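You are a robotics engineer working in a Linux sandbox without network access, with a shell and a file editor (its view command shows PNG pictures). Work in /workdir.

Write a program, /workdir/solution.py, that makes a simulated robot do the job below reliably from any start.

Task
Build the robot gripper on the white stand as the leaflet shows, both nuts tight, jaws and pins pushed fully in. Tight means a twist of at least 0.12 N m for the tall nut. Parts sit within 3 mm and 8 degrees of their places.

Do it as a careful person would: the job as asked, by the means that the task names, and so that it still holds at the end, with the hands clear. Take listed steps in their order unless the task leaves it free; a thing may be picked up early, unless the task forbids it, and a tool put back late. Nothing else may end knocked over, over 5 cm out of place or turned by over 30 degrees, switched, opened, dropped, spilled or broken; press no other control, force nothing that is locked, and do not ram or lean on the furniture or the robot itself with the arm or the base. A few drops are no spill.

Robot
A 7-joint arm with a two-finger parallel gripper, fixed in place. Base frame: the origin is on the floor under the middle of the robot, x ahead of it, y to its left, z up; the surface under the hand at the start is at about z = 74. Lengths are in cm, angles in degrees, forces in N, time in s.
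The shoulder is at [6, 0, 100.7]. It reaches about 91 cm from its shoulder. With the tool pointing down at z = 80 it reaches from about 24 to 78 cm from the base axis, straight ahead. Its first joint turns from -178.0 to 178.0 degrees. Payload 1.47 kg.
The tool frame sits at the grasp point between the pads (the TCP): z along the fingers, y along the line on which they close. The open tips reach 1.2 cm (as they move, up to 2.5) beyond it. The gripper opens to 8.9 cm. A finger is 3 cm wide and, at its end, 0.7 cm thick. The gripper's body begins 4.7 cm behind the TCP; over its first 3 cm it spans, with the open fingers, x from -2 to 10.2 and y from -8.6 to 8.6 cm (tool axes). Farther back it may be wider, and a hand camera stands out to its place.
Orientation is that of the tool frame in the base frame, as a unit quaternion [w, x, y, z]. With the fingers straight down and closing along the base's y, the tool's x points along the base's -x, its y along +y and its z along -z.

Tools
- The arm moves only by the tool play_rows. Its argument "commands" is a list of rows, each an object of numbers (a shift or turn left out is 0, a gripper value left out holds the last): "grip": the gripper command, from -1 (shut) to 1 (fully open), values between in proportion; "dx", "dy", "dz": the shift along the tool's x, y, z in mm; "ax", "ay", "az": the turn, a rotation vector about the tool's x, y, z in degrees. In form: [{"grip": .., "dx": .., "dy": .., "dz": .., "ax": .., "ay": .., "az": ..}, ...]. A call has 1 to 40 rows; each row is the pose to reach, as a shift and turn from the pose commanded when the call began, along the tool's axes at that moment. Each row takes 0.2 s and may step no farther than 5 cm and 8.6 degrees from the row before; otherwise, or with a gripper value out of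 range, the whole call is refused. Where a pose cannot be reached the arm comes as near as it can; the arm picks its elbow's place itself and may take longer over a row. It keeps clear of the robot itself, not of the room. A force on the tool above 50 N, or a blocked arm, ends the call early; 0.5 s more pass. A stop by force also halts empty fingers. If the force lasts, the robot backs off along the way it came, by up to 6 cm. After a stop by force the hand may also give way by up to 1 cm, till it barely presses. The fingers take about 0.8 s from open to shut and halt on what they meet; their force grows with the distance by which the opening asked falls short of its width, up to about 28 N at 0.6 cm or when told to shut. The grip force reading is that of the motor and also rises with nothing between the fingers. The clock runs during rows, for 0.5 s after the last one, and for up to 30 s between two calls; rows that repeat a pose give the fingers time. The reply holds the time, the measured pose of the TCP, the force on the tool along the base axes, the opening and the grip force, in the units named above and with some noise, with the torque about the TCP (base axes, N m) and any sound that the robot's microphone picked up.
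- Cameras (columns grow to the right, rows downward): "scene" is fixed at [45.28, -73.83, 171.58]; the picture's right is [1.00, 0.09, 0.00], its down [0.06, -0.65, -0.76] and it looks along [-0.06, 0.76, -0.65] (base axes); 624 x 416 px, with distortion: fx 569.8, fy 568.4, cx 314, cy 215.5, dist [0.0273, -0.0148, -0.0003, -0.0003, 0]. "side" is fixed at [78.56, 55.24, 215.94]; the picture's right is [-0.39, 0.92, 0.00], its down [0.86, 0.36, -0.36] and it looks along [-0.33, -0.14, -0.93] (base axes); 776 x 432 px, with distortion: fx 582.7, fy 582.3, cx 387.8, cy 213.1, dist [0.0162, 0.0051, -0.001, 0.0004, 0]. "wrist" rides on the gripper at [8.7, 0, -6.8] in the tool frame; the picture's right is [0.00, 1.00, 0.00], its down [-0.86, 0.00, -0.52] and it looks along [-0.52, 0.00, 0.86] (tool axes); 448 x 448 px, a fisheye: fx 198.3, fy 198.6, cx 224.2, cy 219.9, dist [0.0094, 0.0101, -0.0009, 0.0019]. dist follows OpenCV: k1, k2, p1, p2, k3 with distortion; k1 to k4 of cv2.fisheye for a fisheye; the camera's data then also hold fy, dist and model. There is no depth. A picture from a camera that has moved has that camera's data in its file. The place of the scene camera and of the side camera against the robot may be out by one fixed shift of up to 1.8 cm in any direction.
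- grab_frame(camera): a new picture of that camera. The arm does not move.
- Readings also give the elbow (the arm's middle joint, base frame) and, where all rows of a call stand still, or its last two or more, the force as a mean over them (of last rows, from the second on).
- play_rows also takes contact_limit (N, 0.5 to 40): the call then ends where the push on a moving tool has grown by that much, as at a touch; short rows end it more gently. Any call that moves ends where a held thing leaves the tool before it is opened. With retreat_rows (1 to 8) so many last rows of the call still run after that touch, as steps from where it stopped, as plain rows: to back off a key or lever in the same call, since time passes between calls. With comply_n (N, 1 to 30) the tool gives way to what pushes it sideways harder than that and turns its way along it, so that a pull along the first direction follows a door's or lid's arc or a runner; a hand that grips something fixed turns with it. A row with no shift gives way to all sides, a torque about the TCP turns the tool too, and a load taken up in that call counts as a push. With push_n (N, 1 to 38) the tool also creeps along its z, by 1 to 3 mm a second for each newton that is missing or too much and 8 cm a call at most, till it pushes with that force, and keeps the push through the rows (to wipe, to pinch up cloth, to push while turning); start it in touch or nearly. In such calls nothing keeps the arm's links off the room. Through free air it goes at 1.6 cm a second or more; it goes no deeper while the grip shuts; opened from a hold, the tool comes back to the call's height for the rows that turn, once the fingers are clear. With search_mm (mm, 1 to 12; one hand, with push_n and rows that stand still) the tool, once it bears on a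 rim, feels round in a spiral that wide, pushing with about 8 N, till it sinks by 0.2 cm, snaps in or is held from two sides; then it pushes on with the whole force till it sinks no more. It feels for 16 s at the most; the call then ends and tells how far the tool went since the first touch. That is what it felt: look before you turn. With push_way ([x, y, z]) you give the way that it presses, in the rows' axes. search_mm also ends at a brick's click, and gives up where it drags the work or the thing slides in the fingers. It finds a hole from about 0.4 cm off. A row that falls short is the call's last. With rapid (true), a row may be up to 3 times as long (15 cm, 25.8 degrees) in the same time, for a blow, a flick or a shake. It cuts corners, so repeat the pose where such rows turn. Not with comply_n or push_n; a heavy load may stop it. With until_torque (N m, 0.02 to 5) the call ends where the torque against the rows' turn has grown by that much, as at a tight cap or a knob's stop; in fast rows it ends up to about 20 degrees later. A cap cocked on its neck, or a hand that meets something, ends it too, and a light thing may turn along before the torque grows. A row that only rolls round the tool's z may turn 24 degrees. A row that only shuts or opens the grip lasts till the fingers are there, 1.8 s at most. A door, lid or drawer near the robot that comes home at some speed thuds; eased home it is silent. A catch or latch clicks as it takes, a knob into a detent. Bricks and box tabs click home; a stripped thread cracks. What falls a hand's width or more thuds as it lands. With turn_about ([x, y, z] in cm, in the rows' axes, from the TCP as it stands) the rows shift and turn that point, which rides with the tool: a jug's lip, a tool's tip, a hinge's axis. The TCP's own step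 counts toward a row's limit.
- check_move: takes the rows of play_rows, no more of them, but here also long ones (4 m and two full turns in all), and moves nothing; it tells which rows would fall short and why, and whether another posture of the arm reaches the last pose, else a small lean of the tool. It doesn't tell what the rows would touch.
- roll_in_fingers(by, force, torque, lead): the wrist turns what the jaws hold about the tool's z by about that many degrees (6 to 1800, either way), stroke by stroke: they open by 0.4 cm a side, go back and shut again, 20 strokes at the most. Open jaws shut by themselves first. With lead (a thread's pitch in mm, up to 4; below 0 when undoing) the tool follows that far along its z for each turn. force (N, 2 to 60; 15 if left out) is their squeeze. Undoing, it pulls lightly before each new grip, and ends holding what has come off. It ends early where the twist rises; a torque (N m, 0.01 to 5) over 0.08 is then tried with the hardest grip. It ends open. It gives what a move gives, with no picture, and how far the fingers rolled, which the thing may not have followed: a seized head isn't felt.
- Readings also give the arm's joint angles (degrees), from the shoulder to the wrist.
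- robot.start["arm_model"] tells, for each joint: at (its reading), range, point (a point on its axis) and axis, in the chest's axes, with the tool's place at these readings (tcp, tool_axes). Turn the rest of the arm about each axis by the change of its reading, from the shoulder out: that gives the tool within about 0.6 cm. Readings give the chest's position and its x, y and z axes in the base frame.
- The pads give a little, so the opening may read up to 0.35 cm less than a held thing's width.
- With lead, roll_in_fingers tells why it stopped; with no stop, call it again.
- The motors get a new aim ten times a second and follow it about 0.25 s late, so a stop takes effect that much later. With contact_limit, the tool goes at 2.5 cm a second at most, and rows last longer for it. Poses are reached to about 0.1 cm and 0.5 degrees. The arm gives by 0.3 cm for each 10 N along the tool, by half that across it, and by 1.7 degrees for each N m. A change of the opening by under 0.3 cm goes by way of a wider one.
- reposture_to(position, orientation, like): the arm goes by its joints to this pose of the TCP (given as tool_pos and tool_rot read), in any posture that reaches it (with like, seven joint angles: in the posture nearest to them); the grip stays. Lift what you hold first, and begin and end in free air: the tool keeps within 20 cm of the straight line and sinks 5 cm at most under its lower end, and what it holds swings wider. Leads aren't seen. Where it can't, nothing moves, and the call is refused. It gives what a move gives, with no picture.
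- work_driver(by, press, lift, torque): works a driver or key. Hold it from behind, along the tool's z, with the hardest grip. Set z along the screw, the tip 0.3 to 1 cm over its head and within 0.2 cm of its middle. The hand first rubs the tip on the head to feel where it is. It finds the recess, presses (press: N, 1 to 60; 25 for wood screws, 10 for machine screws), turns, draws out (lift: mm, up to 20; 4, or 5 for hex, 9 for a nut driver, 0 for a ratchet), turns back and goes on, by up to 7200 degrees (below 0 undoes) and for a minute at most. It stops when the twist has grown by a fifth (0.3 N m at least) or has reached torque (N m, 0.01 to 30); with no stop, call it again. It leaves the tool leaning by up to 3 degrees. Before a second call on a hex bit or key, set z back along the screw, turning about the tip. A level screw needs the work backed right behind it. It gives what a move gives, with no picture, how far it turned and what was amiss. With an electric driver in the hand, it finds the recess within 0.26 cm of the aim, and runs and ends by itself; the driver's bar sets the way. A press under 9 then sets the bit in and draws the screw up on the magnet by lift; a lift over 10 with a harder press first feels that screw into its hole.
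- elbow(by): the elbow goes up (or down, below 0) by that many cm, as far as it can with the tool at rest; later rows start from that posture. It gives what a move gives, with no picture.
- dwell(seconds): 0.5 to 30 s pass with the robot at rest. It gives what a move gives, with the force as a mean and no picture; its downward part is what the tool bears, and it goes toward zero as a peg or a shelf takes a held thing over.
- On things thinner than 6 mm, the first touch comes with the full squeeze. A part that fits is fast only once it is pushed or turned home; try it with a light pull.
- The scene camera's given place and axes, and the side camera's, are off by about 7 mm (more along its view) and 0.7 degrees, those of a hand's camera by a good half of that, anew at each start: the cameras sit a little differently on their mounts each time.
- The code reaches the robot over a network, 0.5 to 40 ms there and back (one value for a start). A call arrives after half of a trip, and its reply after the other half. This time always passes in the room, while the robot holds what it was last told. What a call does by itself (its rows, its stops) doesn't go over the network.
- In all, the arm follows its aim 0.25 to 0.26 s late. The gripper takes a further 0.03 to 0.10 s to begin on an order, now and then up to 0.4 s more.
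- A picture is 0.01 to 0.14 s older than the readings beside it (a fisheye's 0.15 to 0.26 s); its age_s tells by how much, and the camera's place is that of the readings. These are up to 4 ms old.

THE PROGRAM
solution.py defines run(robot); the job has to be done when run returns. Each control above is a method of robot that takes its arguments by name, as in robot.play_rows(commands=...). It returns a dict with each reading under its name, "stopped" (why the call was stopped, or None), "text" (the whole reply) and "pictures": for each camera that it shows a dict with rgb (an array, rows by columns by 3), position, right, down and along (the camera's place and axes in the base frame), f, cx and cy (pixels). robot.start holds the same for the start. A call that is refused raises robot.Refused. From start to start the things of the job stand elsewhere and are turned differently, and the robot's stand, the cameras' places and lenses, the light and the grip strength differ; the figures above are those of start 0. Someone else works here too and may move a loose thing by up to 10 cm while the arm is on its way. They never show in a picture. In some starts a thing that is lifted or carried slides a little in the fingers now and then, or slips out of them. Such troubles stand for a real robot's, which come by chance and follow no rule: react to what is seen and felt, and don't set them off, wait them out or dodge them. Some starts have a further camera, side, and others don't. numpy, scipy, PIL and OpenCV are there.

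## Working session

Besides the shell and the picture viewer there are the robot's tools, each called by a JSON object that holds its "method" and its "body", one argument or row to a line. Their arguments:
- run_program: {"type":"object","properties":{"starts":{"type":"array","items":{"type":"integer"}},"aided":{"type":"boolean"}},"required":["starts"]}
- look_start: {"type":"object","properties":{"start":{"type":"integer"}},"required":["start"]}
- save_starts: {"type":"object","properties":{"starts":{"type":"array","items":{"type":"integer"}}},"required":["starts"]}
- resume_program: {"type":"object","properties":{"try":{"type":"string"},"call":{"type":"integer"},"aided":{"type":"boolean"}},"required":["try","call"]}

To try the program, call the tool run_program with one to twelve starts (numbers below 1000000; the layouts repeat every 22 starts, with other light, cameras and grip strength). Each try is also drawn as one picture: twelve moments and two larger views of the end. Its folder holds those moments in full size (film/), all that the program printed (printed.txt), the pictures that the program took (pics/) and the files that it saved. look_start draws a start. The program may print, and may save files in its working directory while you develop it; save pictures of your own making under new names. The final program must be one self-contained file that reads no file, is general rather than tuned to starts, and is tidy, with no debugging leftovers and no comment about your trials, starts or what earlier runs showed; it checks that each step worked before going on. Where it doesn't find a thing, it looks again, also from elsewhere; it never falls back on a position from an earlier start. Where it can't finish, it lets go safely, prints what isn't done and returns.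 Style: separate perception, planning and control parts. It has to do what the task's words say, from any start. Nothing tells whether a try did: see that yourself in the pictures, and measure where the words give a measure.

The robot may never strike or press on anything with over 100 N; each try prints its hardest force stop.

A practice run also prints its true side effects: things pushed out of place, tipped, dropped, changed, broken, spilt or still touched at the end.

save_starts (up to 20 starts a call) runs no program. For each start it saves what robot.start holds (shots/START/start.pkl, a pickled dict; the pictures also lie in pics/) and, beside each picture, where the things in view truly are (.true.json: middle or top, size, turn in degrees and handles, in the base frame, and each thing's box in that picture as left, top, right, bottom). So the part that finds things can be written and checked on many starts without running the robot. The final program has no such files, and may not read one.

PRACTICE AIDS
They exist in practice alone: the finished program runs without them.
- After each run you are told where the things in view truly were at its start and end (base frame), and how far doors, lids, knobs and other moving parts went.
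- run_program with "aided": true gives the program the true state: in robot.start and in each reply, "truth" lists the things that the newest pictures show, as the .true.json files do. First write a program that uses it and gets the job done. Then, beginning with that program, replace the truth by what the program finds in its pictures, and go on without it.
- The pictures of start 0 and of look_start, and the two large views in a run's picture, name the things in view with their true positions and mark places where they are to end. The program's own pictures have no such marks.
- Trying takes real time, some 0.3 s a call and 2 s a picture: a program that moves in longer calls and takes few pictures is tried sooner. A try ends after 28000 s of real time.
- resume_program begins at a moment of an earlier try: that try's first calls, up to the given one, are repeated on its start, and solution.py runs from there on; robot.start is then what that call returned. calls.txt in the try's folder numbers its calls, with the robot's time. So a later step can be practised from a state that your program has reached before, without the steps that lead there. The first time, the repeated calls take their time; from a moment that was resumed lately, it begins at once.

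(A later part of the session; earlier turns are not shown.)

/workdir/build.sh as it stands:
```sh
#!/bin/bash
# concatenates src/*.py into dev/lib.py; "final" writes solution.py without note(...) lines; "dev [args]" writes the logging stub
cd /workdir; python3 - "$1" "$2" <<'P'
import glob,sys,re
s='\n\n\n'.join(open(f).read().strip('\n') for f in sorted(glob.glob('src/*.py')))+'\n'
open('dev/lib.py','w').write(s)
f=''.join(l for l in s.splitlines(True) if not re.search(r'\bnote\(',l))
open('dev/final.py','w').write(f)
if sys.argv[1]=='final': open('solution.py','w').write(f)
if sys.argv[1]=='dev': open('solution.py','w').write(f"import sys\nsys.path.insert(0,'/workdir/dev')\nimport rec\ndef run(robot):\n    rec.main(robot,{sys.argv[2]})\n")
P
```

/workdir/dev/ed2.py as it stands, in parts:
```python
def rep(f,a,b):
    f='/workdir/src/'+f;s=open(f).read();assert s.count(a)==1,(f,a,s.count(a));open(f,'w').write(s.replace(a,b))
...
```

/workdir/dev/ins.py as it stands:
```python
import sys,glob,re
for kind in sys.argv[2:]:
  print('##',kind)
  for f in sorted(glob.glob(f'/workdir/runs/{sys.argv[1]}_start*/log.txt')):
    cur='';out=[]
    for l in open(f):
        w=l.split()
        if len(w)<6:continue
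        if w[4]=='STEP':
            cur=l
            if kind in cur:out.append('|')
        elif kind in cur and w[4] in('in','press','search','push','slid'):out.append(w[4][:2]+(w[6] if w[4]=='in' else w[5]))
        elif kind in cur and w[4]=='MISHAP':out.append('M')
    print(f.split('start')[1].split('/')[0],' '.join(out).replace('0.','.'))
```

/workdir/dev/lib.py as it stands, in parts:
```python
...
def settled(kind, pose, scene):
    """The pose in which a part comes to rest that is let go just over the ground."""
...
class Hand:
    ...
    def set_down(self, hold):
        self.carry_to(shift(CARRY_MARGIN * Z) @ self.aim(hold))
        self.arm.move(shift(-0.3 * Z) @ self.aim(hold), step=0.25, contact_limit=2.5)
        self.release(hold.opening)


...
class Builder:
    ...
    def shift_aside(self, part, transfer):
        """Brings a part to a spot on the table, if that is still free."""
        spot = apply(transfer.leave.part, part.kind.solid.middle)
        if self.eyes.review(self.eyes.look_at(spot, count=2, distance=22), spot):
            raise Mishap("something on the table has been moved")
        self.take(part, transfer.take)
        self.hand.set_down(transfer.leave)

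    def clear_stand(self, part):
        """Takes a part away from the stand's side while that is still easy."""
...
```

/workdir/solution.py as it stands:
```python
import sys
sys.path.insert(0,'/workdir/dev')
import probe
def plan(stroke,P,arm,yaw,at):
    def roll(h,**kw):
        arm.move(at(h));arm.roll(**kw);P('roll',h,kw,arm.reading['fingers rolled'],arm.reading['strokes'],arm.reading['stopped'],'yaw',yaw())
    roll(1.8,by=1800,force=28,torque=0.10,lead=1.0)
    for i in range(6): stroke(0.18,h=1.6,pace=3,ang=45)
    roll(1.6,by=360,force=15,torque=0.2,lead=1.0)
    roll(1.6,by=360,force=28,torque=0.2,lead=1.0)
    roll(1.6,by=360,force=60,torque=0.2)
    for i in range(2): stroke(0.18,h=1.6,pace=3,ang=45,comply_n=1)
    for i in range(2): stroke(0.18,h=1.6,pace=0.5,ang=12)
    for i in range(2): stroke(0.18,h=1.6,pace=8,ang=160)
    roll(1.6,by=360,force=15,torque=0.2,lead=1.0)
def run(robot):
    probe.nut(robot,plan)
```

```bash
cd /workdir/dev && python3 - <<'P'
from ed2 import *
rep('../src/43_builder.py','''        self.hand.set_down(transfer.leave)
''','''        self.hand.set_down(transfer.leave)
        part.pose = settled(part.kind, part.pose, self.scene)
''')
P
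cd /workdir; cat dev/ed2.py; git status 2>/dev/null | head -1; ./build.sh dev "cap=3200"; grep -n "settled(part.kind, part.pose" dev/lib.py
```

```text
def rep(f,a,b):
    f='/workdir/src/'+f;s=open(f).read();assert s.count(a)==1,(f,a,s.count(a));open(f,'w').write(s.replace(a,b))
def btw(f,a,b,c):
    f='/workdir/src/'+f;s=open(f).read();i=s.index(a);j=s.index(b,i) if b else len(s);open(f,'w').write(s[:i]+c+s[j:])
2484:        part.pose = settled(part.kind, part.pose, self.scene)
```

{"method": "run_program", "body": {
  "starts": [22,23,24,25,26,27,28,29,30,35,37],
  "aided": true
}}

```text
start 22: the program ran to its end; ended at 1746 s after 973 calls; force stops 0; side effects: none; picture: runs/017_start22/film.png
truly, at the start (base frame, cm): adapter plate middle [32.5, 56.6, 75.3], turned 112.0 degrees; flat gasket middle [19.1, 54.6, 75.6], turned -39.0 degrees; gripper housing middle [15.1, 74.1, 76.6], turned 88.0 degrees; return spring middle [24.6, 42.8, 75.4], turned -150.0 degrees; gripper piston middle [20.4, 32.4, 75.7], turned 149.0 degrees; piston sensor middle [11.7, 41.2, 76.2], turned 0.0 degrees; jaw guide middle [64.3, 3.7, 75.0], turned -140.0 degrees; base jaw middle [70.1, 23.8, 76.0], turned -48.0 degrees; gripper finger middle [42.4, 48.5, 77.1], turned 48.0 degrees; locking pin middle [46.5, 16.6, 75.5], turned -64.0 degrees; finger pad middle [47.0, 37.7, 75.4], turned 59.0 degrees; base jaw middle [18.7, 39.2, 76.5], turned -167.0 degrees; gripper finger middle [31.6, 25.5, 75.0], turned 46.0 degrees; locking pin middle [55.3, 24.8, 75.5], turned 69.0 degrees; finger pad middle [59.6, 37.9, 75.0], turned -66.0 degrees; tall nut middle [52.7, -1.7, 75.3], turned 3.0 degrees
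truly, at the end (base frame, cm): adapter plate middle [34.7, 38.9, 77.5], turned 135.0 degrees; flat gasket middle [34.6, 38.9, 78.2], turned -45.0 degrees; gripper housing middle [35.4, 38.2, 80.1], turned -45.0 degrees; return spring middle [34.6, 38.8, 79.7], turned 108.0 degrees; gripper piston middle [34.6, 38.9, 82.2], turned 146.0 degrees; piston sensor middle [35.2, 34.5, 80.9], turned 57.0 degrees; jaw guide middle [34.7, 38.9, 82.9], turned -45.0 degrees; base jaw middle [33.1, 40.6, 84.6], turned -45.0 degrees; gripper finger middle [36.4, 37.4, 88.0], turned -45.0 degrees; locking pin middle [32.6, 40.2, 85.7], turned -40.0 degrees; finger pad middle [35.9, 37.8, 90.4], turned -45.0 degrees; base jaw middle [36.3, 37.4, 84.6], turned -45.0 degrees; gripper finger middle [33.1, 40.7, 88.0], turned 135.0 degrees; locking pin middle [35.9, 36.9, 85.7], turned -45.0 degrees; finger pad middle [33.5, 40.3, 90.4], turned 135.0 degrees; tall nut middle [36.8, 41.0, 83.9], turned 53.0 degrees

start 23: the program ran to its end; ended at 1903 s after 1028 calls; force stops 0; side effects: none; picture: runs/017_start23/film.png
truly, at the start (base frame, cm): adapter plate middle [50.0, 12.9, 75.5], turned -122.0 degrees; flat gasket middle [49.4, 27.6, 75.8], turned -95.0 degrees; gripper housing middle [33.5, 28.3, 76.0], turned 21.0 degrees; return spring middle [37.4, 14.0, 75.4], turned 61.0 degrees; gripper piston middle [30.9, 8.7, 75.7], turned -50.0 degrees; piston sensor middle [66.9, 35.9, 76.2], turned -94.0 degrees; jaw guide middle [43.1, -45.9, 75.0], turned -105.0 degrees; base jaw middle [59.4, -7.7, 76.0], turned 72.0 degrees; gripper finger middle [65.2, -31.9, 77.1], turned 1.0 degrees; locking pin middle [37.9, -20.7, 75.5], turned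 -150.0 degrees; finger pad middle [33.3, 3.4, 75.0], turned -76.0 degrees; base jaw middle [48.4, -28.2, 76.8], turned 73.0 degrees; gripper finger middle [53.2, -20.1, 77.9], turned 23.0 degrees; locking pin middle [61.9, 3.2, 74.7], turned 171.0 degrees; finger pad middle [61.7, -21.8, 75.0], turned 141.0 degrees; tall nut middle [55.0, 3.6, 75.3], turned -34.0 degrees
truly, at the end (base frame, cm): adapter plate middle [47.0, 3.0, 77.5], turned -90.0 degrees; flat gasket middle [47.0, 3.0, 78.2], turned -90.0 degrees; gripper housing middle [47.0, 1.9, 80.1], turned -90.0 degrees; return spring middle [47.0, 3.0, 79.7], turned 15.0 degrees; gripper piston middle [47.0, 3.0, 82.2], turned -34.0 degrees; piston sensor middle [44.3, -0.5, 80.9], turned 144.0 degrees; jaw guide middle [47.0, 2.9, 82.9], turned 89.0 degrees; base jaw middle [47.0, 0.7, 84.6], turned -91.0 degrees; gripper finger middle [47.1, 5.4, 88.0], turned 89.0 degrees; locking pin middle [46.5, 5.4, 85.7], turned -90.0 degrees; finger pad middle [47.1, 1.3, 90.4], turned -91.0 degrees; base jaw middle [47.1, 5.3, 84.6], turned -91.0 degrees; gripper finger middle [47.1, 0.7, 88.0], turned -91.0 degrees; locking pin middle [46.4, 0.7, 85.7], turned -91.0 degrees; finger pad middle [47.1, 4.8, 90.4], turned 89.0 degrees; tall nut middle [44.0, 3.0, 83.9], turned -55.0 degrees

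start 24: the program ran to its end; ended at 1857 s after 1049 calls; force stops 0; side effects: none; picture: runs/017_start24/film.png
truly, at the start (base frame, cm): adapter plate middle [11.5, 44.5, 75.1], turned -50.0 degrees; flat gasket middle [21.9, 56.8, 75.6], turned -38.0 degrees; gripper housing middle [8.1, 54.0, 76.6], turned 52.0 degrees; return spring middle [4.4, 65.9, 74.8], turned -156.0 degrees; gripper piston middle [42.1, 47.3, 75.7], turned 161.0 degrees; piston sensor middle [17.6, 36.1, 76.2], turned 79.0 degrees; jaw guide middle [54.5, 21.0, 75.8], turned -36.0 degrees; base jaw middle [32.0, 22.7, 76.0], turned 159.0 degrees; gripper finger middle [33.1, 20.7, 76.7], turned 135.0 degrees; locking pin middle [58.3, -0.8, 75.0], turned 17.0 degrees; finger pad middle [66.4, 3.2, 75.0], turned 25.0 degrees; base jaw middle [61.8, 34.7, 76.0], turned -141.0 degrees; gripper finger middle [30.6, 28.2, 77.1], turned 22.0 degrees; locking pin middle [75.5, 17.2, 74.7], turned -50.0 degrees; finger pad middle [48.8, 10.1, 75.8], turned -159.0 degrees; tall nut middle [40.1, 6.5, 75.3], turned -11.0 degrees
truly, at the end (base frame, cm): adapter plate middle [38.2, 35.4, 77.5], turned -45.0 degrees; flat gasket middle [38.2, 35.4, 78.2], turned -45.0 degrees; gripper housing middle [39.0, 34.6, 80.1], turned -45.0 degrees; return spring middle [38.2, 35.4, 79.7], turned 153.0 degrees; gripper piston middle [38.2, 35.4, 82.3], turned 115.0 degrees; piston sensor middle [38.9, 30.9, 80.9], turned -39.0 degrees; jaw guide middle [38.2, 35.4, 82.9], turned 135.0 degrees; base jaw middle [39.8, 33.8, 84.6], turned -46.0 degrees; gripper finger middle [36.6, 37.1, 88.0], turned 134.0 degrees; locking pin middle [36.1, 36.7, 85.7], turned -50.0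 degrees; finger pad middle [37.0, 36.7, 90.4], turned 134.0 degrees; base jaw middle [36.6, 37.1, 84.6], turned 134.0 degrees; gripper finger middle [39.9, 33.8, 88.0], turned -46.0 degrees; locking pin middle [39.4, 33.4, 85.7], turned 139.0 degrees; finger pad middle [39.4, 34.2, 90.4], turned -46.0 degrees; tall nut middle [40.3, 37.5, 83.9], turned -3.0 degrees

start 25: the program ran to its end; ended at 2044 s after 1228 calls; force stops 0; side effects: none; picture: runs/017_start25/film.png
truly, at the start (base frame, cm): adapter plate middle [50.9, 38.7, 74.5], turned 144.0 degrees; flat gasket middle [29.6, 51.1, 75.6], turned -45.0 degrees; gripper housing middle [11.1, 48.3, 76.6], turned 105.0 degrees; return spring middle [47.2, 27.6, 75.5], turned -75.0 degrees; gripper piston middle [30.2, 74.9, 75.7], turned 69.0 degrees; piston sensor middle [30.2, 61.1, 76.2], turned 5.0 degrees; jaw guide middle [32.4, 24.3, 75.0], turned -16.0 degrees; base jaw middle [24.0, 44.2, 76.8], turned 85.0 degrees; gripper finger middle [63.0, -11.5, 77.1], turned 53.0 degrees; locking pin middle [73.8, 3.5, 74.7], turned -86.0 degrees; finger pad middle [52.8, 8.3, 75.8], turned 166.0 degrees; base jaw middle [69.4, 24.7, 76.0], turned -157.0 degrees; gripper finger middle [39.6, 17.2, 77.1], turned 35.0 degrees; locking pin middle [63.7, 17.5, 75.5], turned -43.0 degrees; finger pad middle [49.1, 2.8, 75.5], turned 84.0 degrees; tall nut middle [53.0, 22.8, 76.1], turned -131.0 degrees
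truly, at the end (base frame, cm): adapter plate middle [41.8, 31.9, 77.5], turned 135.0 degrees; flat gasket middle [41.8, 31.8, 78.2], turned -45.0 degrees; gripper housing middle [42.5, 31.1, 80.1], turned -45.0 degrees; return spring middle [41.8, 31.7, 79.7], turned 9.0 degrees; gripper piston middle [41.7, 31.9, 82.3], turned -37.0 degrees; piston sensor middle [42.4, 27.4, 80.9], turned 65.0 degrees; jaw guide middle [41.7, 31.8, 82.9], turned -45.0 degrees; base jaw middle [43.3, 30.2, 84.6], turned -46.0 degrees; gripper finger middle [40.0, 33.5, 88.0], turned 134.0 degrees; locking pin middle [39.6, 33.1, 85.7], turned -47.0 degrees; finger pad middle [42.9, 30.6, 90.4], turned -46.0 degrees; base jaw middle [40.0, 33.5, 84.6], turned 134.0 degrees; gripper finger middle [43.3, 30.2, 88.0], turned -46.0 degrees; locking pin middle [42.9, 29.7, 85.7], turned 139.0 degrees; finger pad middle [40.4, 33.1, 90.4], turned 134.0 degrees; tall nut middle [39.6, 29.7, 83.9], turned -139.0 degrees

start 26: the program ran to its end; ended at 1662 s after 914 calls; force stops 0; side effects: none; picture: runs/017_start26/film.png
truly, at the start (base frame, cm): adapter plate middle [29.0, 36.9, 75.0], turned 47.0 degrees; flat gasket middle [26.3, 58.3, 75.8], turned -39.0 degrees; gripper housing middle [18.0, 63.1, 76.6], turned 138.0 degrees; return spring middle [33.4, 68.0, 74.8], turned -53.0 degrees; gripper piston middle [26.8, 48.1, 76.5], turned 29.0 degrees; piston sensor middle [47.3, 50.9, 76.2], turned -4.0 degrees; jaw guide middle [77.9, 27.9, 75.0], turned 54.0 degrees; base jaw middle [32.3, 29.9, 76.0], turned -122.0 degrees; gripper finger middle [46.0, 11.1, 77.1], turned 172.0 degrees; locking pin middle [34.8, 43.7, 74.7], turned -68.0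 degrees; finger pad middle [59.6, 1.5, 75.8], turned 51.0 degrees; base jaw middle [45.1, 26.5, 76.8], turned 156.0 degrees; gripper finger middle [51.8, 4.3, 77.1], turned 105.0 degrees; locking pin middle [56.6, 22.7, 75.5], turned -85.0 degrees; finger pad middle [73.4, 13.0, 75.4], turned 78.0 degrees; tall nut middle [62.6, 12.6, 76.1], turned 159.0 degrees
truly, at the end (base frame, cm): adapter plate middle [41.8, 38.9, 77.5], turned 135.0 degrees; flat gasket middle [41.7, 38.9, 78.2], turned -45.0 degrees; gripper housing middle [42.5, 38.1, 80.1], turned -45.0 degrees; return spring middle [41.9, 38.9, 79.7], turned -73.0 degrees; gripper piston middle [41.7, 39.0, 82.2], turned 11.0 degrees; piston sensor middle [42.4, 34.5, 80.9], turned 75.0 degrees; jaw guide middle [41.8, 38.9, 82.9], turned -45.0 degrees; base jaw middle [40.1, 40.6, 84.6], turned 135.0 degrees; gripper finger middle [43.4, 37.4, 88.0], turned -46.0 degrees; locking pin middle [39.7, 40.2, 85.7], turned -61.0 degrees; finger pad middle [40.5, 40.2, 90.4], turned 135.0 degrees; base jaw middle [43.3, 37.3, 84.6], turned -46.0 degrees; gripper finger middle [40.1, 40.6, 88.0], turned 135.0 degrees; locking pin middle [42.9, 36.9, 85.7], turned -46.0 degrees; finger pad middle [43.0, 37.8, 90.4], turned -46.0 degrees; tall nut middle [39.6, 36.8, 83.9], turned 170.0 degrees

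start 27: the program ran to its end; ended at 1648 s after 922 calls; force stops 0; side effects: none; picture: runs/017_start27/film.png
truly, at the start (base frame, cm): adapter plate middle [37.3, 16.5, 74.5], turned 29.0 degrees; flat gasket middle [30.7, 48.4, 75.8], turned -45.0 degrees; gripper housing middle [16.9, 50.3, 76.6], turned -7.0 degrees; return spring middle [50.3, 19.5, 75.4], turned -44.0 degrees; gripper piston middle [35.8, 44.0, 76.5], turned 163.0 degrees; piston sensor middle [58.1, 36.0, 76.2], turned -44.0 degrees; jaw guide middle [66.0, 22.2, 75.7], turned 157.0 degrees; base jaw middle [32.8, 28.2, 76.4], turned -45.0 degrees; gripper finger middle [52.5, 38.9, 77.1], turned 154.0 degrees; locking pin middle [70.4, -1.5, 75.5], turned -21.0 degrees; finger pad middle [58.7, 31.1, 75.0], turned 10.0 degrees; base jaw middle [59.9, 13.8, 76.8], turned -173.0 degrees; gripper finger middle [84.3, 4.3, 75.0], turned 69.0 degrees; locking pin middle [66.6, -12.5, 74.7], turned -129.0 degrees; finger pad middle [83.0, -2.4, 75.0], turned 100.0 degrees; tall nut middle [58.9, -10.6, 75.3], turned 163.0 degrees
truly, at the end (base frame, cm): adapter plate middle [45.3, 28.3, 77.5], turned 135.0 degrees; flat gasket middle [45.3, 28.3, 78.2], turned -45.0 degrees; gripper housing middle [46.0, 27.6, 80.1], turned -45.0 degrees; return spring middle [45.2, 28.4, 79.7], turned 53.0 degrees; gripper piston middle [45.2, 28.4, 82.2], turned 138.0 degrees; piston sensor middle [45.9, 23.9, 80.9], turned -78.0 degrees; jaw guide middle [45.3, 28.3, 82.9], turned 135.0 degrees; base jaw middle [46.9, 26.8, 84.6], turned -45.0 degrees; gripper finger middle [46.9, 26.8, 88.0], turned -45.0 degrees; locking pin middle [46.5, 26.3, 85.7], turned -45.0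 degrees; finger pad middle [46.5, 27.2, 90.4], turned -45.0 degrees; base jaw middle [43.6, 30.1, 84.6], turned 134.0 degrees; gripper finger middle [43.6, 30.1, 88.0], turned 134.0 degrees; locking pin middle [43.1, 29.7, 85.7], turned -48.0 degrees; finger pad middle [44.0, 29.7, 90.4], turned 134.0 degrees; tall nut middle [47.4, 30.4, 83.9], turned 177.0 degrees

start 28: the program ran to its end; ended at 1881 s after 1060 calls; force stops 0; side effects: none; picture: runs/017_start28/film.png
truly, at the start (base frame, cm): adapter plate middle [57.9, -3.0, 75.3], turned -39.0 degrees; flat gasket middle [61.0, 7.5, 75.8], turned -90.0 degrees; gripper housing middle [57.2, 16.0, 76.6], turned -119.0 degrees; return spring middle [43.0, 15.4, 74.8], turned 165.0 degrees; gripper piston middle [71.8, 15.9, 75.7], turned 121.0 degrees; piston sensor middle [42.7, -21.7, 76.2], turned 11.0 degrees; jaw guide middle [61.0, -35.5, 75.8], turned -90.0 degrees; base jaw middle [66.6, -17.1, 76.0], turned 127.0 degrees; gripper finger middle [48.1, -34.4, 77.9], turned -15.0 degrees; locking pin middle [41.4, -30.7, 74.7], turned -177.0 degrees; finger pad middle [40.1, -48.1, 75.0], turned 172.0 degrees; base jaw middle [41.3, -63.2, 76.0], turned 8.0 degrees; gripper finger middle [58.6, -47.5, 77.9], turned -151.0 degrees; locking pin middle [46.3, -59.9, 74.7], turned 2.0 degrees; finger pad middle [54.3, -41.4, 75.8], turned 7.0 degrees; tall nut middle [53.7, -12.8, 76.3], turned -7.0 degrees
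truly, at the end (base frame, cm): adapter plate middle [57.0, -17.1, 77.5], turned -90.0 degrees; flat gasket middle [57.0, -17.1, 78.2], turned -90.0 degrees; gripper housing middle [57.0, -18.1, 80.1], turned -90.0 degrees; return spring middle [57.0, -17.0, 79.7], turned 128.0 degrees; gripper piston middle [57.0, -17.0, 82.3], turned 87.0 degrees; piston sensor middle [54.4, -20.7, 80.9], turned -45.0 degrees; jaw guide middle [57.0, -17.0, 82.9], turned -91.0 degrees; base jaw middle [57.0, -19.3, 84.6], turned -90.0 degrees; gripper finger middle [57.0, -19.3, 88.0], turned -90.0 degrees; locking pin middle [56.4, -19.3, 85.7], turned -88.0 degrees; finger pad middle [57.1, -15.2, 90.4], turned 90.0 degrees; base jaw middle [57.1, -14.6, 84.6], turned 90.0 degrees; gripper finger middle [57.1, -14.6, 88.0], turned 90.0 degrees; locking pin middle [56.4, -14.6, 85.7], turned -93.0 degrees; finger pad middle [57.1, -18.7, 90.4], turned -90.0 degrees; tall nut middle [54.0, -17.0, 83.9], turned -6.0 degrees

start 29: the program ran to its end; ended at 1890 s after 1082 calls; force stops 0; side effects: none; picture: runs/017_start29/film.png
truly, at the start (base frame, cm): adapter plate middle [30.0, 55.9, 75.3], turned -142.0 degrees; flat gasket middle [23.7, 62.6, 75.8], turned -45.0 degrees; gripper housing middle [20.8, 71.3, 76.6], turned 49.0 degrees; return spring middle [12.9, 64.5, 75.6], turned 102.0 degrees; gripper piston middle [7.6, 52.3, 75.7], turned -73.0 degrees; piston sensor middle [43.6, 48.3, 74.7], turned -71.0 degrees; jaw guide middle [48.8, 44.8, 75.6], turned 43.0 degrees; base jaw middle [48.7, 29.2, 76.8], turned 180.0 degrees; gripper finger middle [25.5, 32.4, 77.1], turned -86.0 degrees; locking pin middle [35.9, 33.5, 74.7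], turned 52.0 degrees; finger pad middle [70.1, 43.2, 75.0], turned 159.0 degrees; base jaw middle [60.9, 20.5, 76.8], turned -173.0 degrees; gripper finger middle [61.5, 1.9, 77.1], turned 124.0 degrees; locking pin middle [67.7, 29.7, 76.0], turned 175.0 degrees; finger pad middle [73.2, 8.7, 75.0], turned -41.0 degrees; tall nut middle [64.6, 5.5, 75.3], turned -176.0 degrees
truly, at the end (base frame, cm): adapter plate middle [38.2, 42.4, 77.5], turned 135.0 degrees; flat gasket middle [38.2, 42.4, 78.2], turned -45.0 degrees; gripper housing middle [39.0, 41.7, 80.1], turned -45.0 degrees; return spring middle [38.3, 42.5, 79.7], turned 73.0 degrees; gripper piston middle [38.2, 42.5, 82.2], turned -101.0 degrees; piston sensor middle [38.8, 38.1, 80.9], turned 18.0 degrees; jaw guide middle [38.2, 42.4, 82.9], turned -45.0 degrees; base jaw middle [39.8, 40.9, 84.6], turned 135.0 degrees; gripper finger middle [39.9, 40.9, 88.0], turned -45.0 degrees; locking pin middle [39.4, 40.4, 85.7], turned 134.0 degrees; finger pad middle [39.4, 41.3, 90.4], turned -45.0 degrees; base jaw middle [36.6, 44.1, 84.6], turned -45.0 degrees; gripper finger middle [36.6, 44.1, 88.0], turned 135.0 degrees; locking pin middle [36.2, 43.7, 85.7], turned 135.0 degrees; finger pad middle [37.0, 43.7, 90.4], turned 135.0 degrees; tall nut middle [40.3, 44.6, 83.9], turned -149.0 degrees

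start 30: the program ran to its end; ended at 2086 s after 1219 calls; force stops 0; side effects: none; picture: runs/017_start30/film.png
truly, at the start (base frame, cm): adapter plate middle [28.2, 33.4, 75.0], turned 74.0 degrees; flat gasket middle [37.6, 47.5, 75.8], turned -27.0 degrees; gripper housing middle [20.1, 50.9, 76.6], turned -127.0 degrees; return spring middle [40.3, 38.3, 75.6], turned 163.0 degrees; gripper piston middle [38.0, 21.8, 75.7], turned 3.0 degrees; piston sensor middle [38.1, 33.7, 77.0], turned -50.0 degrees; jaw guide middle [79.8, -2.1, 75.6], turned 79.0 degrees; base jaw middle [50.7, 10.8, 76.8], turned -70.0 degrees; gripper finger middle [63.0, 31.9, 77.1], turned -149.0 degrees; locking pin middle [51.4, 3.3, 74.7], turned -13.0 degrees; finger pad middle [44.8, 16.7, 75.0], turned 108.0 degrees; base jaw middle [62.6, 16.2, 76.8], turned 92.0 degrees; gripper finger middle [59.8, 25.3, 75.8], turned -168.0 degrees; locking pin middle [57.5, 39.5, 74.7], turned -76.0 degrees; finger pad middle [77.5, 9.1, 75.8], turned 83.0 degrees; tall nut middle [57.6, -2.5, 75.3], turned 76.0 degrees
truly, at the end (base frame, cm): adapter plate middle [52.4, 28.3, 77.5], turned 135.0 degrees; flat gasket middle [52.3, 28.3, 78.2], turned -45.0 degrees; gripper housing middle [53.1, 27.5, 80.1], turned -45.0 degrees; return spring middle [52.3, 28.3, 79.7], turned 152.0 degrees; gripper piston middle [52.3, 28.3, 82.2], turned 11.0 degrees; piston sensor middle [53.0, 23.8, 80.9], turned -137.0 degrees; jaw guide middle [52.4, 28.3, 82.9], turned -45.0 degrees; base jaw middle [50.7, 30.0, 84.6], turned 135.0 degrees; gripper finger middle [54.0, 26.7, 88.0], turned -46.0 degrees; locking pin middle [50.3, 29.6, 85.7], turned -46.0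 degrees; finger pad middle [53.6, 27.1, 90.4], turned -46.0 degrees; base jaw middle [54.0, 26.7, 84.6], turned -46.0 degrees; gripper finger middle [50.7, 30.0, 88.0], turned 135.0 degrees; locking pin middle [53.5, 26.2, 85.7], turned -45.0 degrees; finger pad middle [51.1, 29.6, 90.4], turned 135.0 degrees; tall nut middle [54.4, 30.4, 83.9], turned 92.0 degrees

start 35: the program ran to its end; ended at 1692 s after 951 calls; force stops 0; side effects: none; picture: runs/017_start35/film.png
truly, at the start (base frame, cm): adapter plate middle [13.7, 59.0, 74.5], turned 2.0 degrees; flat gasket middle [-15.8, 49.4, 75.8], turned 0.0 degrees; gripper housing middle [-24.9, 39.7, 76.6], turned 21.0 degrees; return spring middle [0.6, 35.4, 74.8], turned -96.0 degrees; gripper piston middle [-9.2, 52.5, 76.5], turned -63.0 degrees; piston sensor middle [-3.9, 46.5, 77.0], turned 74.0 degrees; jaw guide middle [36.1, 44.4, 75.8], turned 103.0 degrees; base jaw middle [15.0, 44.2, 76.0], turned 102.0 degrees; gripper finger middle [7.0, 60.5, 77.1], turned -50.0 degrees; locking pin middle [1.0, 52.0, 75.7], turned 2.0 degrees; finger pad middle [31.3, 57.1, 75.8], turned 86.0 degrees; base jaw middle [8.3, 37.5, 76.0], turned -69.0 degrees; gripper finger middle [45.5, 38.7, 77.9], turned -159.0 degrees; locking pin middle [51.5, 33.1, 74.7], turned -129.0 degrees; finger pad middle [39.9, 54.1, 75.8], turned 53.0 degrees; tall nut middle [28.1, 29.2, 75.3], turned -96.0 degrees
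truly, at the end (base frame, cm): adapter plate middle [7.0, 47.1, 77.5], turned 180.0 degrees; flat gasket middle [7.0, 47.1, 78.2], turned 180.0 degrees; gripper housing middle [8.1, 47.0, 80.1], turned -1.0 degrees; return spring middle [7.0, 47.1, 79.7], turned -111.0 degrees; gripper piston middle [7.0, 47.0, 82.2], turned -79.0 degrees; piston sensor middle [10.5, 44.3, 80.9], turned -30.0 degrees; jaw guide middle [7.1, 47.0, 82.9], turned 180.0 degrees; base jaw middle [4.7, 47.1, 84.6], turned 179.0 degrees; gripper finger middle [9.3, 47.1, 88.0], turned 0.0 degrees; locking pin middle [9.3, 46.5, 85.7], turned 175.0 degrees; finger pad middle [8.7, 47.1, 90.4], turned 0.0 degrees; base jaw middle [9.3, 47.1, 84.6], turned 0.0 degrees; gripper finger middle [4.7, 47.1, 88.0], turned 179.0 degrees; locking pin middle [4.7, 46.5, 85.7], turned -1.0 degrees; finger pad middle [5.3, 47.1, 90.4], turned 179.0 degrees; tall nut middle [7.0, 50.0, 83.9], turned -84.0 degrees

start 37: the program ran to its end; ended at 1956 s after 1119 calls; force stops 0; side effects: none; picture: runs/017_start37/film.png
truly, at the start (base frame, cm): adapter plate middle [45.3, 37.7, 75.2], turned -95.0 degrees; flat gasket middle [50.0, 54.5, 75.7], turned -88.0 degrees; gripper housing middle [49.9, 64.3, 76.6], turned -82.0 degrees; return spring middle [58.2, 34.9, 74.8], turned -61.0 degrees; gripper piston middle [32.0, 33.8, 75.7], turned -140.0 degrees; piston sensor middle [61.9, 45.3, 76.2], turned -94.0 degrees; jaw guide middle [54.1, 18.6, 75.9], turned -38.0 degrees; base jaw middle [32.1, 39.6, 76.0], turned -33.0 degrees; gripper finger middle [29.2, 10.1, 75.1], turned 141.0 degrees; locking pin middle [36.7, 24.6, 74.7], turned -173.0 degrees; finger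 pad middle [59.7, 5.3, 75.0], turned 160.0 degrees; base jaw middle [36.7, -4.5, 76.8], turned 113.0 degrees; gripper finger middle [68.9, 0.2, 77.1], turned 9.0 degrees; locking pin middle [32.6, -13.4, 74.7], turned -142.0 degrees; finger pad middle [40.2, 21.1, 75.4], turned 104.0 degrees; tall nut middle [61.3, -3.1, 75.3], turned -96.0 degrees
truly, at the end (base frame, cm): adapter plate middle [47.1, 28.0, 77.5], turned 90.0 degrees; flat gasket middle [47.1, 28.0, 78.2], turned -90.0 degrees; gripper housing middle [47.0, 26.9, 80.1], turned -91.0 degrees; return spring middle [47.1, 28.0, 79.7], turned -59.0 degrees; gripper piston middle [47.0, 28.0, 82.3], turned -169.0 degrees; piston sensor middle [44.3, 24.4, 80.9], turned -59.0 degrees; jaw guide middle [47.0, 28.0, 82.9], turned 90.0 degrees; base jaw middle [47.0, 25.8, 84.6], turned -90.0 degrees; gripper finger middle [47.1, 25.8, 88.0], turned -90.0 degrees; locking pin middle [46.4, 25.7, 85.7], turned 95.0 degrees; finger pad middle [47.1, 29.8, 90.4], turned 89.0 degrees; base jaw middle [47.1, 30.4, 84.6], turned -91.0 degrees; gripper finger middle [47.1, 30.4, 88.0], turned 89.0 degrees; locking pin middle [46.4, 30.4, 85.7], turned -92.0 degrees; finger pad middle [47.1, 26.4, 90.4], turned -91.0 degrees; tall nut middle [44.0, 28.0, 83.9], turned -84.0 degrees
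```

```bash
cd /workdir; for s in 22 23 24 25 26 27 28 29 30 35 37; do echo "== $s"; cat runs/017_start$s/printed.txt | tail -12 | cut -c1-140; done; cd dev; python3 ins.py 017 "t jaw" finger pin pad 2>&1 | head -100
```

```text
== 22
== 23
== 24
== 25
== 26
== 27
== 28
== 29
== 30
== 35
== 37
## t jaw
22 | in-.10 pu-.19 | in.42 pr-.21 pu-.22
23 | in-.10 pu-.18 | in-.01 pu-.18
24 | M in-.06 pu-.15 | sl.44 in-.03 pu-.14
25 | M in4.50 pr2.84 pr1.24 pr-.06 pu-.12 | in1.76 pr1.73 se-.06 pu-.09
26 | in-.10 pu-.20 | in-.04 pu-.14 |
27 | in-.08 pu-.12 | in-.05 pu-.13 |
28 | in-.04 pu-.16 | in-.09 pu-.22
29 | sl.84 in.56 pr.03 pu-.03 M sl.36 in-.07 pu-.15 | sl.30 in4.92 pr4.86 se.11 pu.02 |
30 | in-.10 pu-.18 | in-.07 pu-.16 |
35 | in-.07 pu-.18 | in-.01 pu-.13
37 | in-.04 pu-.09 | in-.05 pu-.13
## finger
22 | in-.04 pu-.05 | in-.05 pu-.06
23 | in-.03 pu-.03 | in-.02 pu-.03
24 | in.00 pu-.01 | in-.03 pu-.03
25 | M M M in-.01 pu-.02 | in-.03 pu-.03
26 | in.00 pu-.01 | in.03 pu.01
27 | in-.03 pu-.03 | in-.01 pu-.01
28 | in-.00 pu-.03 | in-.03 pu-.03
29 | in.00 pu-.01 | in-.04 pu-.05
30 | M in-.04 pu-.05 | M in-.01 pu-.01
35 | in-.04 pu-.04 | in-.01 pu-.01
37 | M in1.38 pr-.01 pu-.01 | in-.02 pu-.03
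## pin
22 | in-.06 pu-.13 | in-.02 pu-.15
23 | in-.01 pu-.08 | in2.22 pr.58 pr-.17 pu-.19
24 | M in.53 pr-.11 pu-.11 | in.01 pu-.10
25 | in-.05 pu-.15 | M in1.78 pr.14 pu-.14
26 | in.02 pu-.11 | M in.04 pu-.07
27 | in1.78 pr.11 pu-.15 | in.01 pu-.10
28 | in-.03 pu-.14 | in.06 pu-.06 |
29 | in.04 pu-.04 | in.04 pu-.07
30 | in-.10 pu-.16 | | in-.07 pu-.13
35 | M in.03 pu-.17 | in-.05 pu-.15
37 | M M in-.01 pu-.09 | in-.05 pu-.12
## pad
22 | in-.04 pu-.03 | in-.04 pu-.05
23 | in.01 pu-.01 | in-.02 pu-.03
24 | sl.30 in-.05 pu-.07 | sl.78 in.02 pu.03
25 | in1.46 pr-.03 pu-.03 | in-.01 pu-.04
26 | in-.00 pu-.06 | in-.03 pu-.00
27 | in-.05 pu-.06 | in-.05 pu-.05
28 | in-.03 pu-.04 | in-.04 pu-.04
29 | in-.01 pu-.02 | in1.42 pr-.02 pu-.03
30 | in-.02 pu-.02 | in-.03 pu-.04
35 | in.00 pu-.01 | in-.01 pu-.03
37 | in.11 pu.09 | in-.01 pu-.02
```

View /workdir/runs/017_start25/film.png

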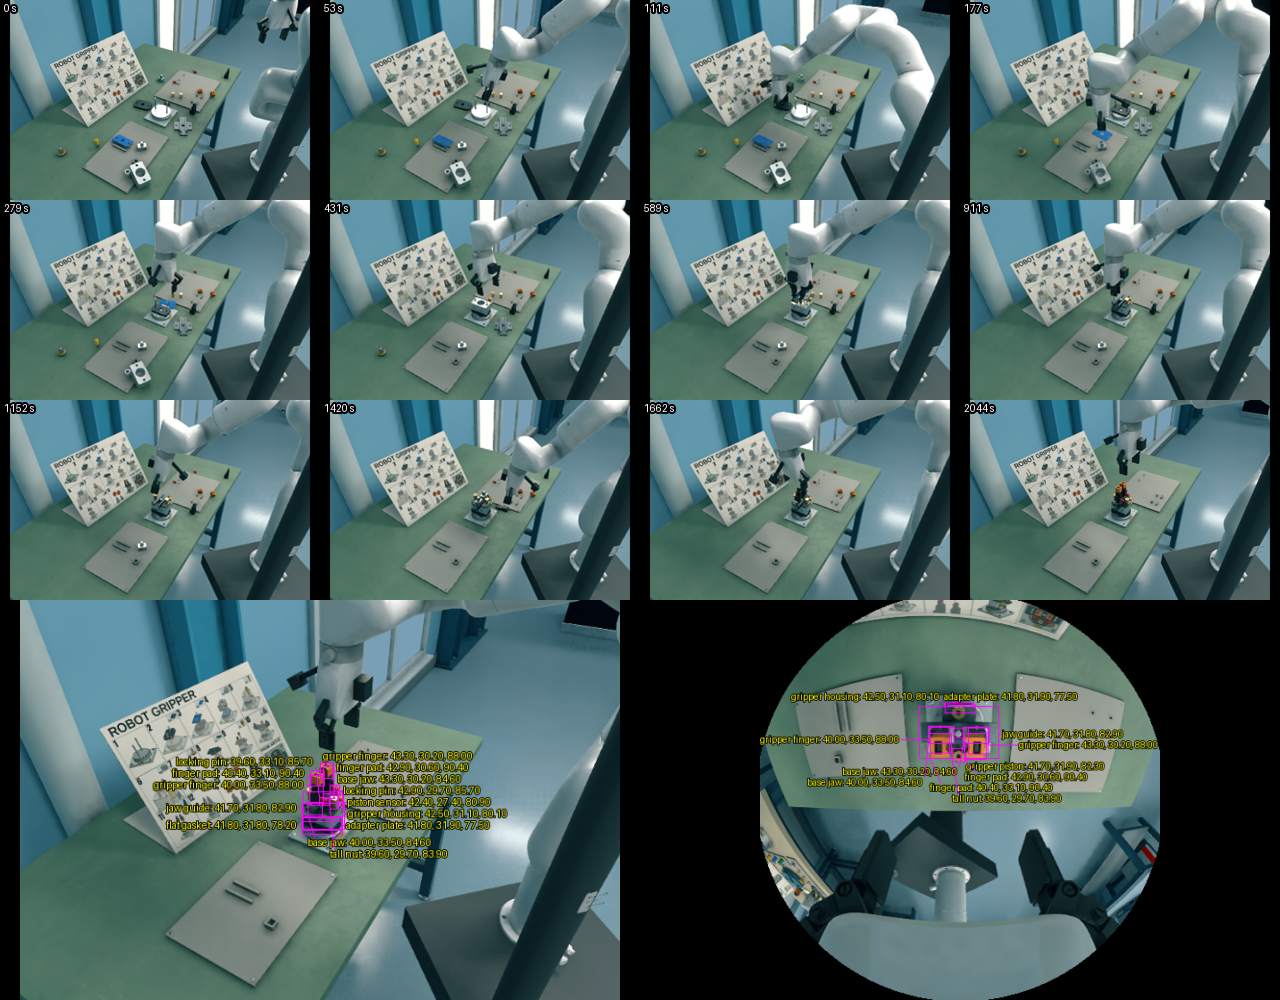

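```bash
cd /workdir; for s in 22 23 24 25 26 27 28 29 30 35 37; do echo "== $s"; awk '/ STEP /{st=$0; sub(/.*STEP/,"",st)} /MISHAP/{m=$0; print st " :: " m}' runs/017_start$s/log.txt | cut -c1-150 | head -14; tail -1 runs/017_start$s/log.txt | cut -c1-140; done; cat dev/lg.sh dev/mis.sh
```

```text
== 22
 5 piston 301 :: #74 c290 t413 cpu47 MISHAP the part does not sit in its place
#251 c973 t1746 cpu124 END []
== 23
 2 housing 287 :: #45 c146 t231 cpu30 MISHAP the housing is not where it was seen
 5 piston 288 :: #81 c298 t452 cpu40 MISHAP the part has slipped out of the fingers
#272 c1028 t1903 cpu109 END []
== 24
 9 right jaw 289 :: #142 c608 t1210 cpu71 MISHAP the part has slipped out of the fingers
 13 right pin 289 :: #195 c839 t1538 cpu94 MISHAP the pin is not where it was seen
#260 c1049 t1857 cpu131 END []
== 25
 1 gasket 286 :: #36 c111 t161 cpu25 MISHAP the gasket has been moved
 1 gasket 286 :: #39 c121 t173 cpu27 MISHAP the gasket is not where it was seen
 1 gasket 286 :: #44 c139 t198 cpu27 MISHAP the part has slipped out of the fingers
 1 gasket 286 :: #51 c176 t245 cpu30 MISHAP the part has slipped out of the fingers
 9 right jaw 291 :: #157 c619 t1181 cpu64 MISHAP the part has slipped out of the fingers
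 11 right finger 291 :: #189 c740 t1342 cpu73 MISHAP the part has slipped out of the fingers
 11 right finger 291 :: #195 c775 t1385 cpu75 MISHAP the part has slipped out of the fingers
 11 right finger 291 :: #205 c846 t1490 cpu90 MISHAP the part has slipped out of the fingers
 14 left pin 291 :: #251 c1062 t1794 cpu114 MISHAP the pin is not where it was seen
#304 c1228 t2044 cpu144 END []
== 26
 14 left pin 291 :: #186 c751 t1405 cpu78 MISHAP the pin is not where it was seen
#237 c914 t1662 cpu110 END []
== 27
#239 c922 t1648 cpu116 END []
== 28
 0 adapter plate 287 :: #31 c128 t193 cpu29 MISHAP the adapter is not where it was seen
#262 c1060 t1880 cpu121 END []
== 29
 9 right jaw 303 :: #149 c615 t1199 cpu67 MISHAP the part does not sit in its place
#272 c1082 t1890 cpu135 END []
== 30
 0 adapter plate 287 :: #24 c74 t124 cpu34 MISHAP the part has slipped out of the fingers
 0 adapter plate 287 :: #34 c140 t216 cpu39 MISHAP the part has slipped out of the fingers
 7 front nut 292 :: #108 c480 t683 cpu63 MISHAP the part has slipped out of the fingers
 11 right finger 292 :: #181 c784 t1454 cpu88 MISHAP the part has slipped out of the fingers
 12 left finger 292 :: #202 c899 t1618 cpu105 MISHAP the part has slipped out of the fingers
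#284 c1219 t2086 cpu151 END []
== 35
 13 right pin 299 :: #177 c714 t1357 cpu76 MISHAP the part has slipped out of the fingers
#240 c936 t1692 cpu115 END []
== 37
 11 right finger 302 :: #160 c644 t1269 cpu78 MISHAP the part has slipped out of the fingers
 13 right pin 302 :: #192 c794 t1483 cpu93 MISHAP the pin has been moved
 13 right pin 302 :: #195 c809 t1501 cpu94 MISHAP the pin is not where it was seen
#272 c1113 t1956 cpu148 END []
#!/bin/bash
# lg.sh RUN START from to [exclude-regex]
awk -v a=$3 -v b=$4 '{n=substr($1,2)+0} n>=a&&n<=b' /workdir/runs/$1_start$2/log.txt | grep -v -E "^#[0-9]+ c[0-9]+ t[0-9]+ cpu[0-9]+ (${5:-held|lifted|before}) " | sed 's/ cpu[0-9]*//; s/ t[0-9]* / /; s/  */ /g; s/ c[0-9]* / /; s/\([ \[-]\)0\./\1./g; s/TRUE//; s/ None//g' | cut -c1-130
#!/bin/bash
# mis.sh RUN START before after maxlines: context of mishaps
grep -v -E " (support|roll|review) " /workdir/runs/$1_start$2/log.txt | grep -B${3:-3} -A${4:-0} -E "MISHAP" | grep -v "nut does not come" | sed 's/ cpu[0-9]*//; s/ t[0-9]* / /; s/  */ /g' | cut -c1-150 | head -${5:-30}
```

```bash
cd /workdir; dev/lg.sh 017 22 66 84; echo; dev/lg.sh 017 29 138 175 "held|lifted|before|support"; echo;  dev/lg.sh 017 25 183 215 "held|lifted|support"
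```

```text
#66 plan piston True .14 1.18 .00 .00
#68 shut 1.19 1.18 [-.07 -.06 -.01] [-.4, -.6, -.2]
#69 ready 1.19 [-.05 -. -.05] tilt 0/0
#70 in True .03 [.2, -.6, -.1]
#71 push .03 [.8, .5, 3.4]
#72 support housing [ . -.01 . ] -.09 [ .04 .01 -.02] tilt 0/0
#73 check .56 .44 .97 [.66 .05 1.67] [ .03 .04 -.68] tilt 0/2
#74 MISHAP the part does not sit in its place
#75 support housing [-. .01 . ] .05 [ .04 -. -.02] tilt 0/0
#76 check .61 .41 .87 [.02 .04 1.72] [ .03 .05 -.04] tilt 0/2
#77 STEP 6 jaw guide 301
#78 locate guide .60 .69 .07 .06 [-.01 .02 .04] tilt 0/0
#79 plan guide True 1.48 3.16 .00 .00
#81 shut 3.09 3.16 [ . -.01 -.03] [.2, .0, 1.0]
#82 ready 3.09 [ .02 -. .02] tilt 0/0
#83 in True .02 [.2, .0, -1.9]
#84 push .02 [-.9, -1.3, 4.9]

#138 locate jaw .60 .41 .03 1.43 [ .03 -.02 -.01] tilt 0/0
#139 plan jaw True .65 2.20 .00 .00
#141 shut 2.19 2.20 [-.04 .06 .02] [.9, -.1, .0]
#142 ready 1.20 [-.11 .13 -1.91] tilt 0/0
#143 slid .84 .00 [-.12 .12 -1.07] tilt 0/0
#144 in True .56 [-.4, -.3, -1.2]
#145 press .03 [7.6, -8.3, -3.1]
#146 push -.03 [10.3, -9.5, -3.8]
#148 check .27 -.06 .89 [2.69 .01 2.77] [-.33 .1 -.31] tilt 90/3
#149 MISHAP the part does not sit in its place
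#151 check .29 -.10 .90 [2.7 .11 1.64] [-.29 .15 -.39] tilt 90/1
#152 spot jaw .69 .16 [-.01 -.02 -.09] tilt 90/89
#153 locate jaw .65 .35 .06 1.28 [-.02 -.03 -.05] tilt 90/89
#154 plan jaw False 5.36 2.20 59.24 30.00
#156 shut 2.20 2.20 [ .12 -. -.07] [.0, .2, .6]
#157 locate jaw .62 .36 .03 179.96 [-.05 .01 -.01] tilt 0/0
#158 plan jaw True .68 2.20 .00 .00
#160 shut 2.19 2.20 [-.06 .04 .02] [-.2, -.1, .2]
#161 ready 2.19 [-.01 -.02 -.31] tilt 0/0
#162 slid .36 .00 [-.01 -.02 .05] tilt 0/0
#163 in False -.07 [1.7, -2.2, .3]
#164 push -.15 [7.5, -9.6, .9]
#166 check .61 -.31 .73 [-.04 .02 1.12] [ . -.02 -.02] tilt 0/1
#167 STEP 10 left jaw 303
#168 locate jaw .68 .45 .03 1.05 [-.02 -.03 -.01] tilt 0/0
#169 plan jaw True .69 2.20 .00 .00
#171 shut 2.18 2.20 [ .06 -.01 .08] [-.3, .4, .6]
#172 ready 2.18 [-.02 .04 -.33] tilt 4/0
#173 slid .30 .00 [-.02 .04 -.03] tilt 4/0
#174 in True 4.92 [-.8, .5, -.8]
#175 press 4.86 [-4.8, 5.3, -.7]

#183 check .50 -.35 .73 [.04 .04 .7 ] [-.04 -.01 .03] tilt 0/1
#184 STEP 11 right finger 291
#185 locate finger .56 .80 .05 .28 [-.02 .05 -.02] tilt 0/0
#186 plan finger True .10 2.10 .00 .00
#187 before .53 .60 1.00 [-.02 .05 -.02] tilt 0/0
#188 shut 2.08 2.10 [ .12 -.09 -.08] [.2, .4, -.1]
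#189 MISHAP the part has slipped out of the fingers
#190 spot finger .57 .80 [ .01 .04 -.02] tilt 0/0
#191 locate finger .57 .80 .03 1.43 [-.02 .04 -.02] tilt 0/0
#192 plan finger True .10 2.10 .00 .00
#193 before .64 .82 1.00 [-.02 .04 -.02] tilt 0/0
#194 shut 2.07 2.10 [-.01 -.05 -.01] [.3, .5, -.6]
#195 MISHAP the part has slipped out of the fingers
#196 spot finger .44 .55 [-.03 -.02 .03] tilt 90/90
#197 locate finger .56 .76 .03 .26 [-.05 -.03 .03] tilt 90/90
#198 plan finger False 1.79 2.10 .00 .00
#199 before .57 .85 1.00 [-.05 -.03 .03] tilt 90/90
#200 shut 2.12 2.10 [ .01 -.07 -.06] [.6, .5, .1]
#201 locate finger .65 .52 .04 1.21 [ .03 -.03 -.06] tilt 90/89
#202 plan finger False 5.30 2.10 28.87 60.00
#203 before .64 .74 1.00 [ .03 -.03 -.06] tilt 90/89
#204 shut 2.11 2.10 [-.08 -.1 -.14] [.4, .1, -.5]
#205 MISHAP the part has slipped out of the fingers
#206 spot finger .68 .60 [-. -.06 .03] tilt 90/90
#207 locate finger .68 .60 .01 .08 [-. -.05 .03] tilt 90/90
#208 plan finger False 5.34 2.10 30.00 60.00
#209 before .64 .77 1.00 [-. -.05 .03] tilt 90/90
#210 shut 2.07 2.10 [-.03 .02 .07] [-.4, .2, .0]
#211 locate finger .57 .73 .08 .22 [ .01 -.1 -.02] tilt 0/0
#212 plan finger True .12 2.10 .00 .00
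#213 before .60 .69 1.00 [ .01 -.1 -.02] tilt 0/0
#214 shut 2.10 2.10 [-.01 -.04 .1 ] [-.5, .4, .3]
#215 ready 2.10 [-.08 .03 -.04] tilt 0/0
```

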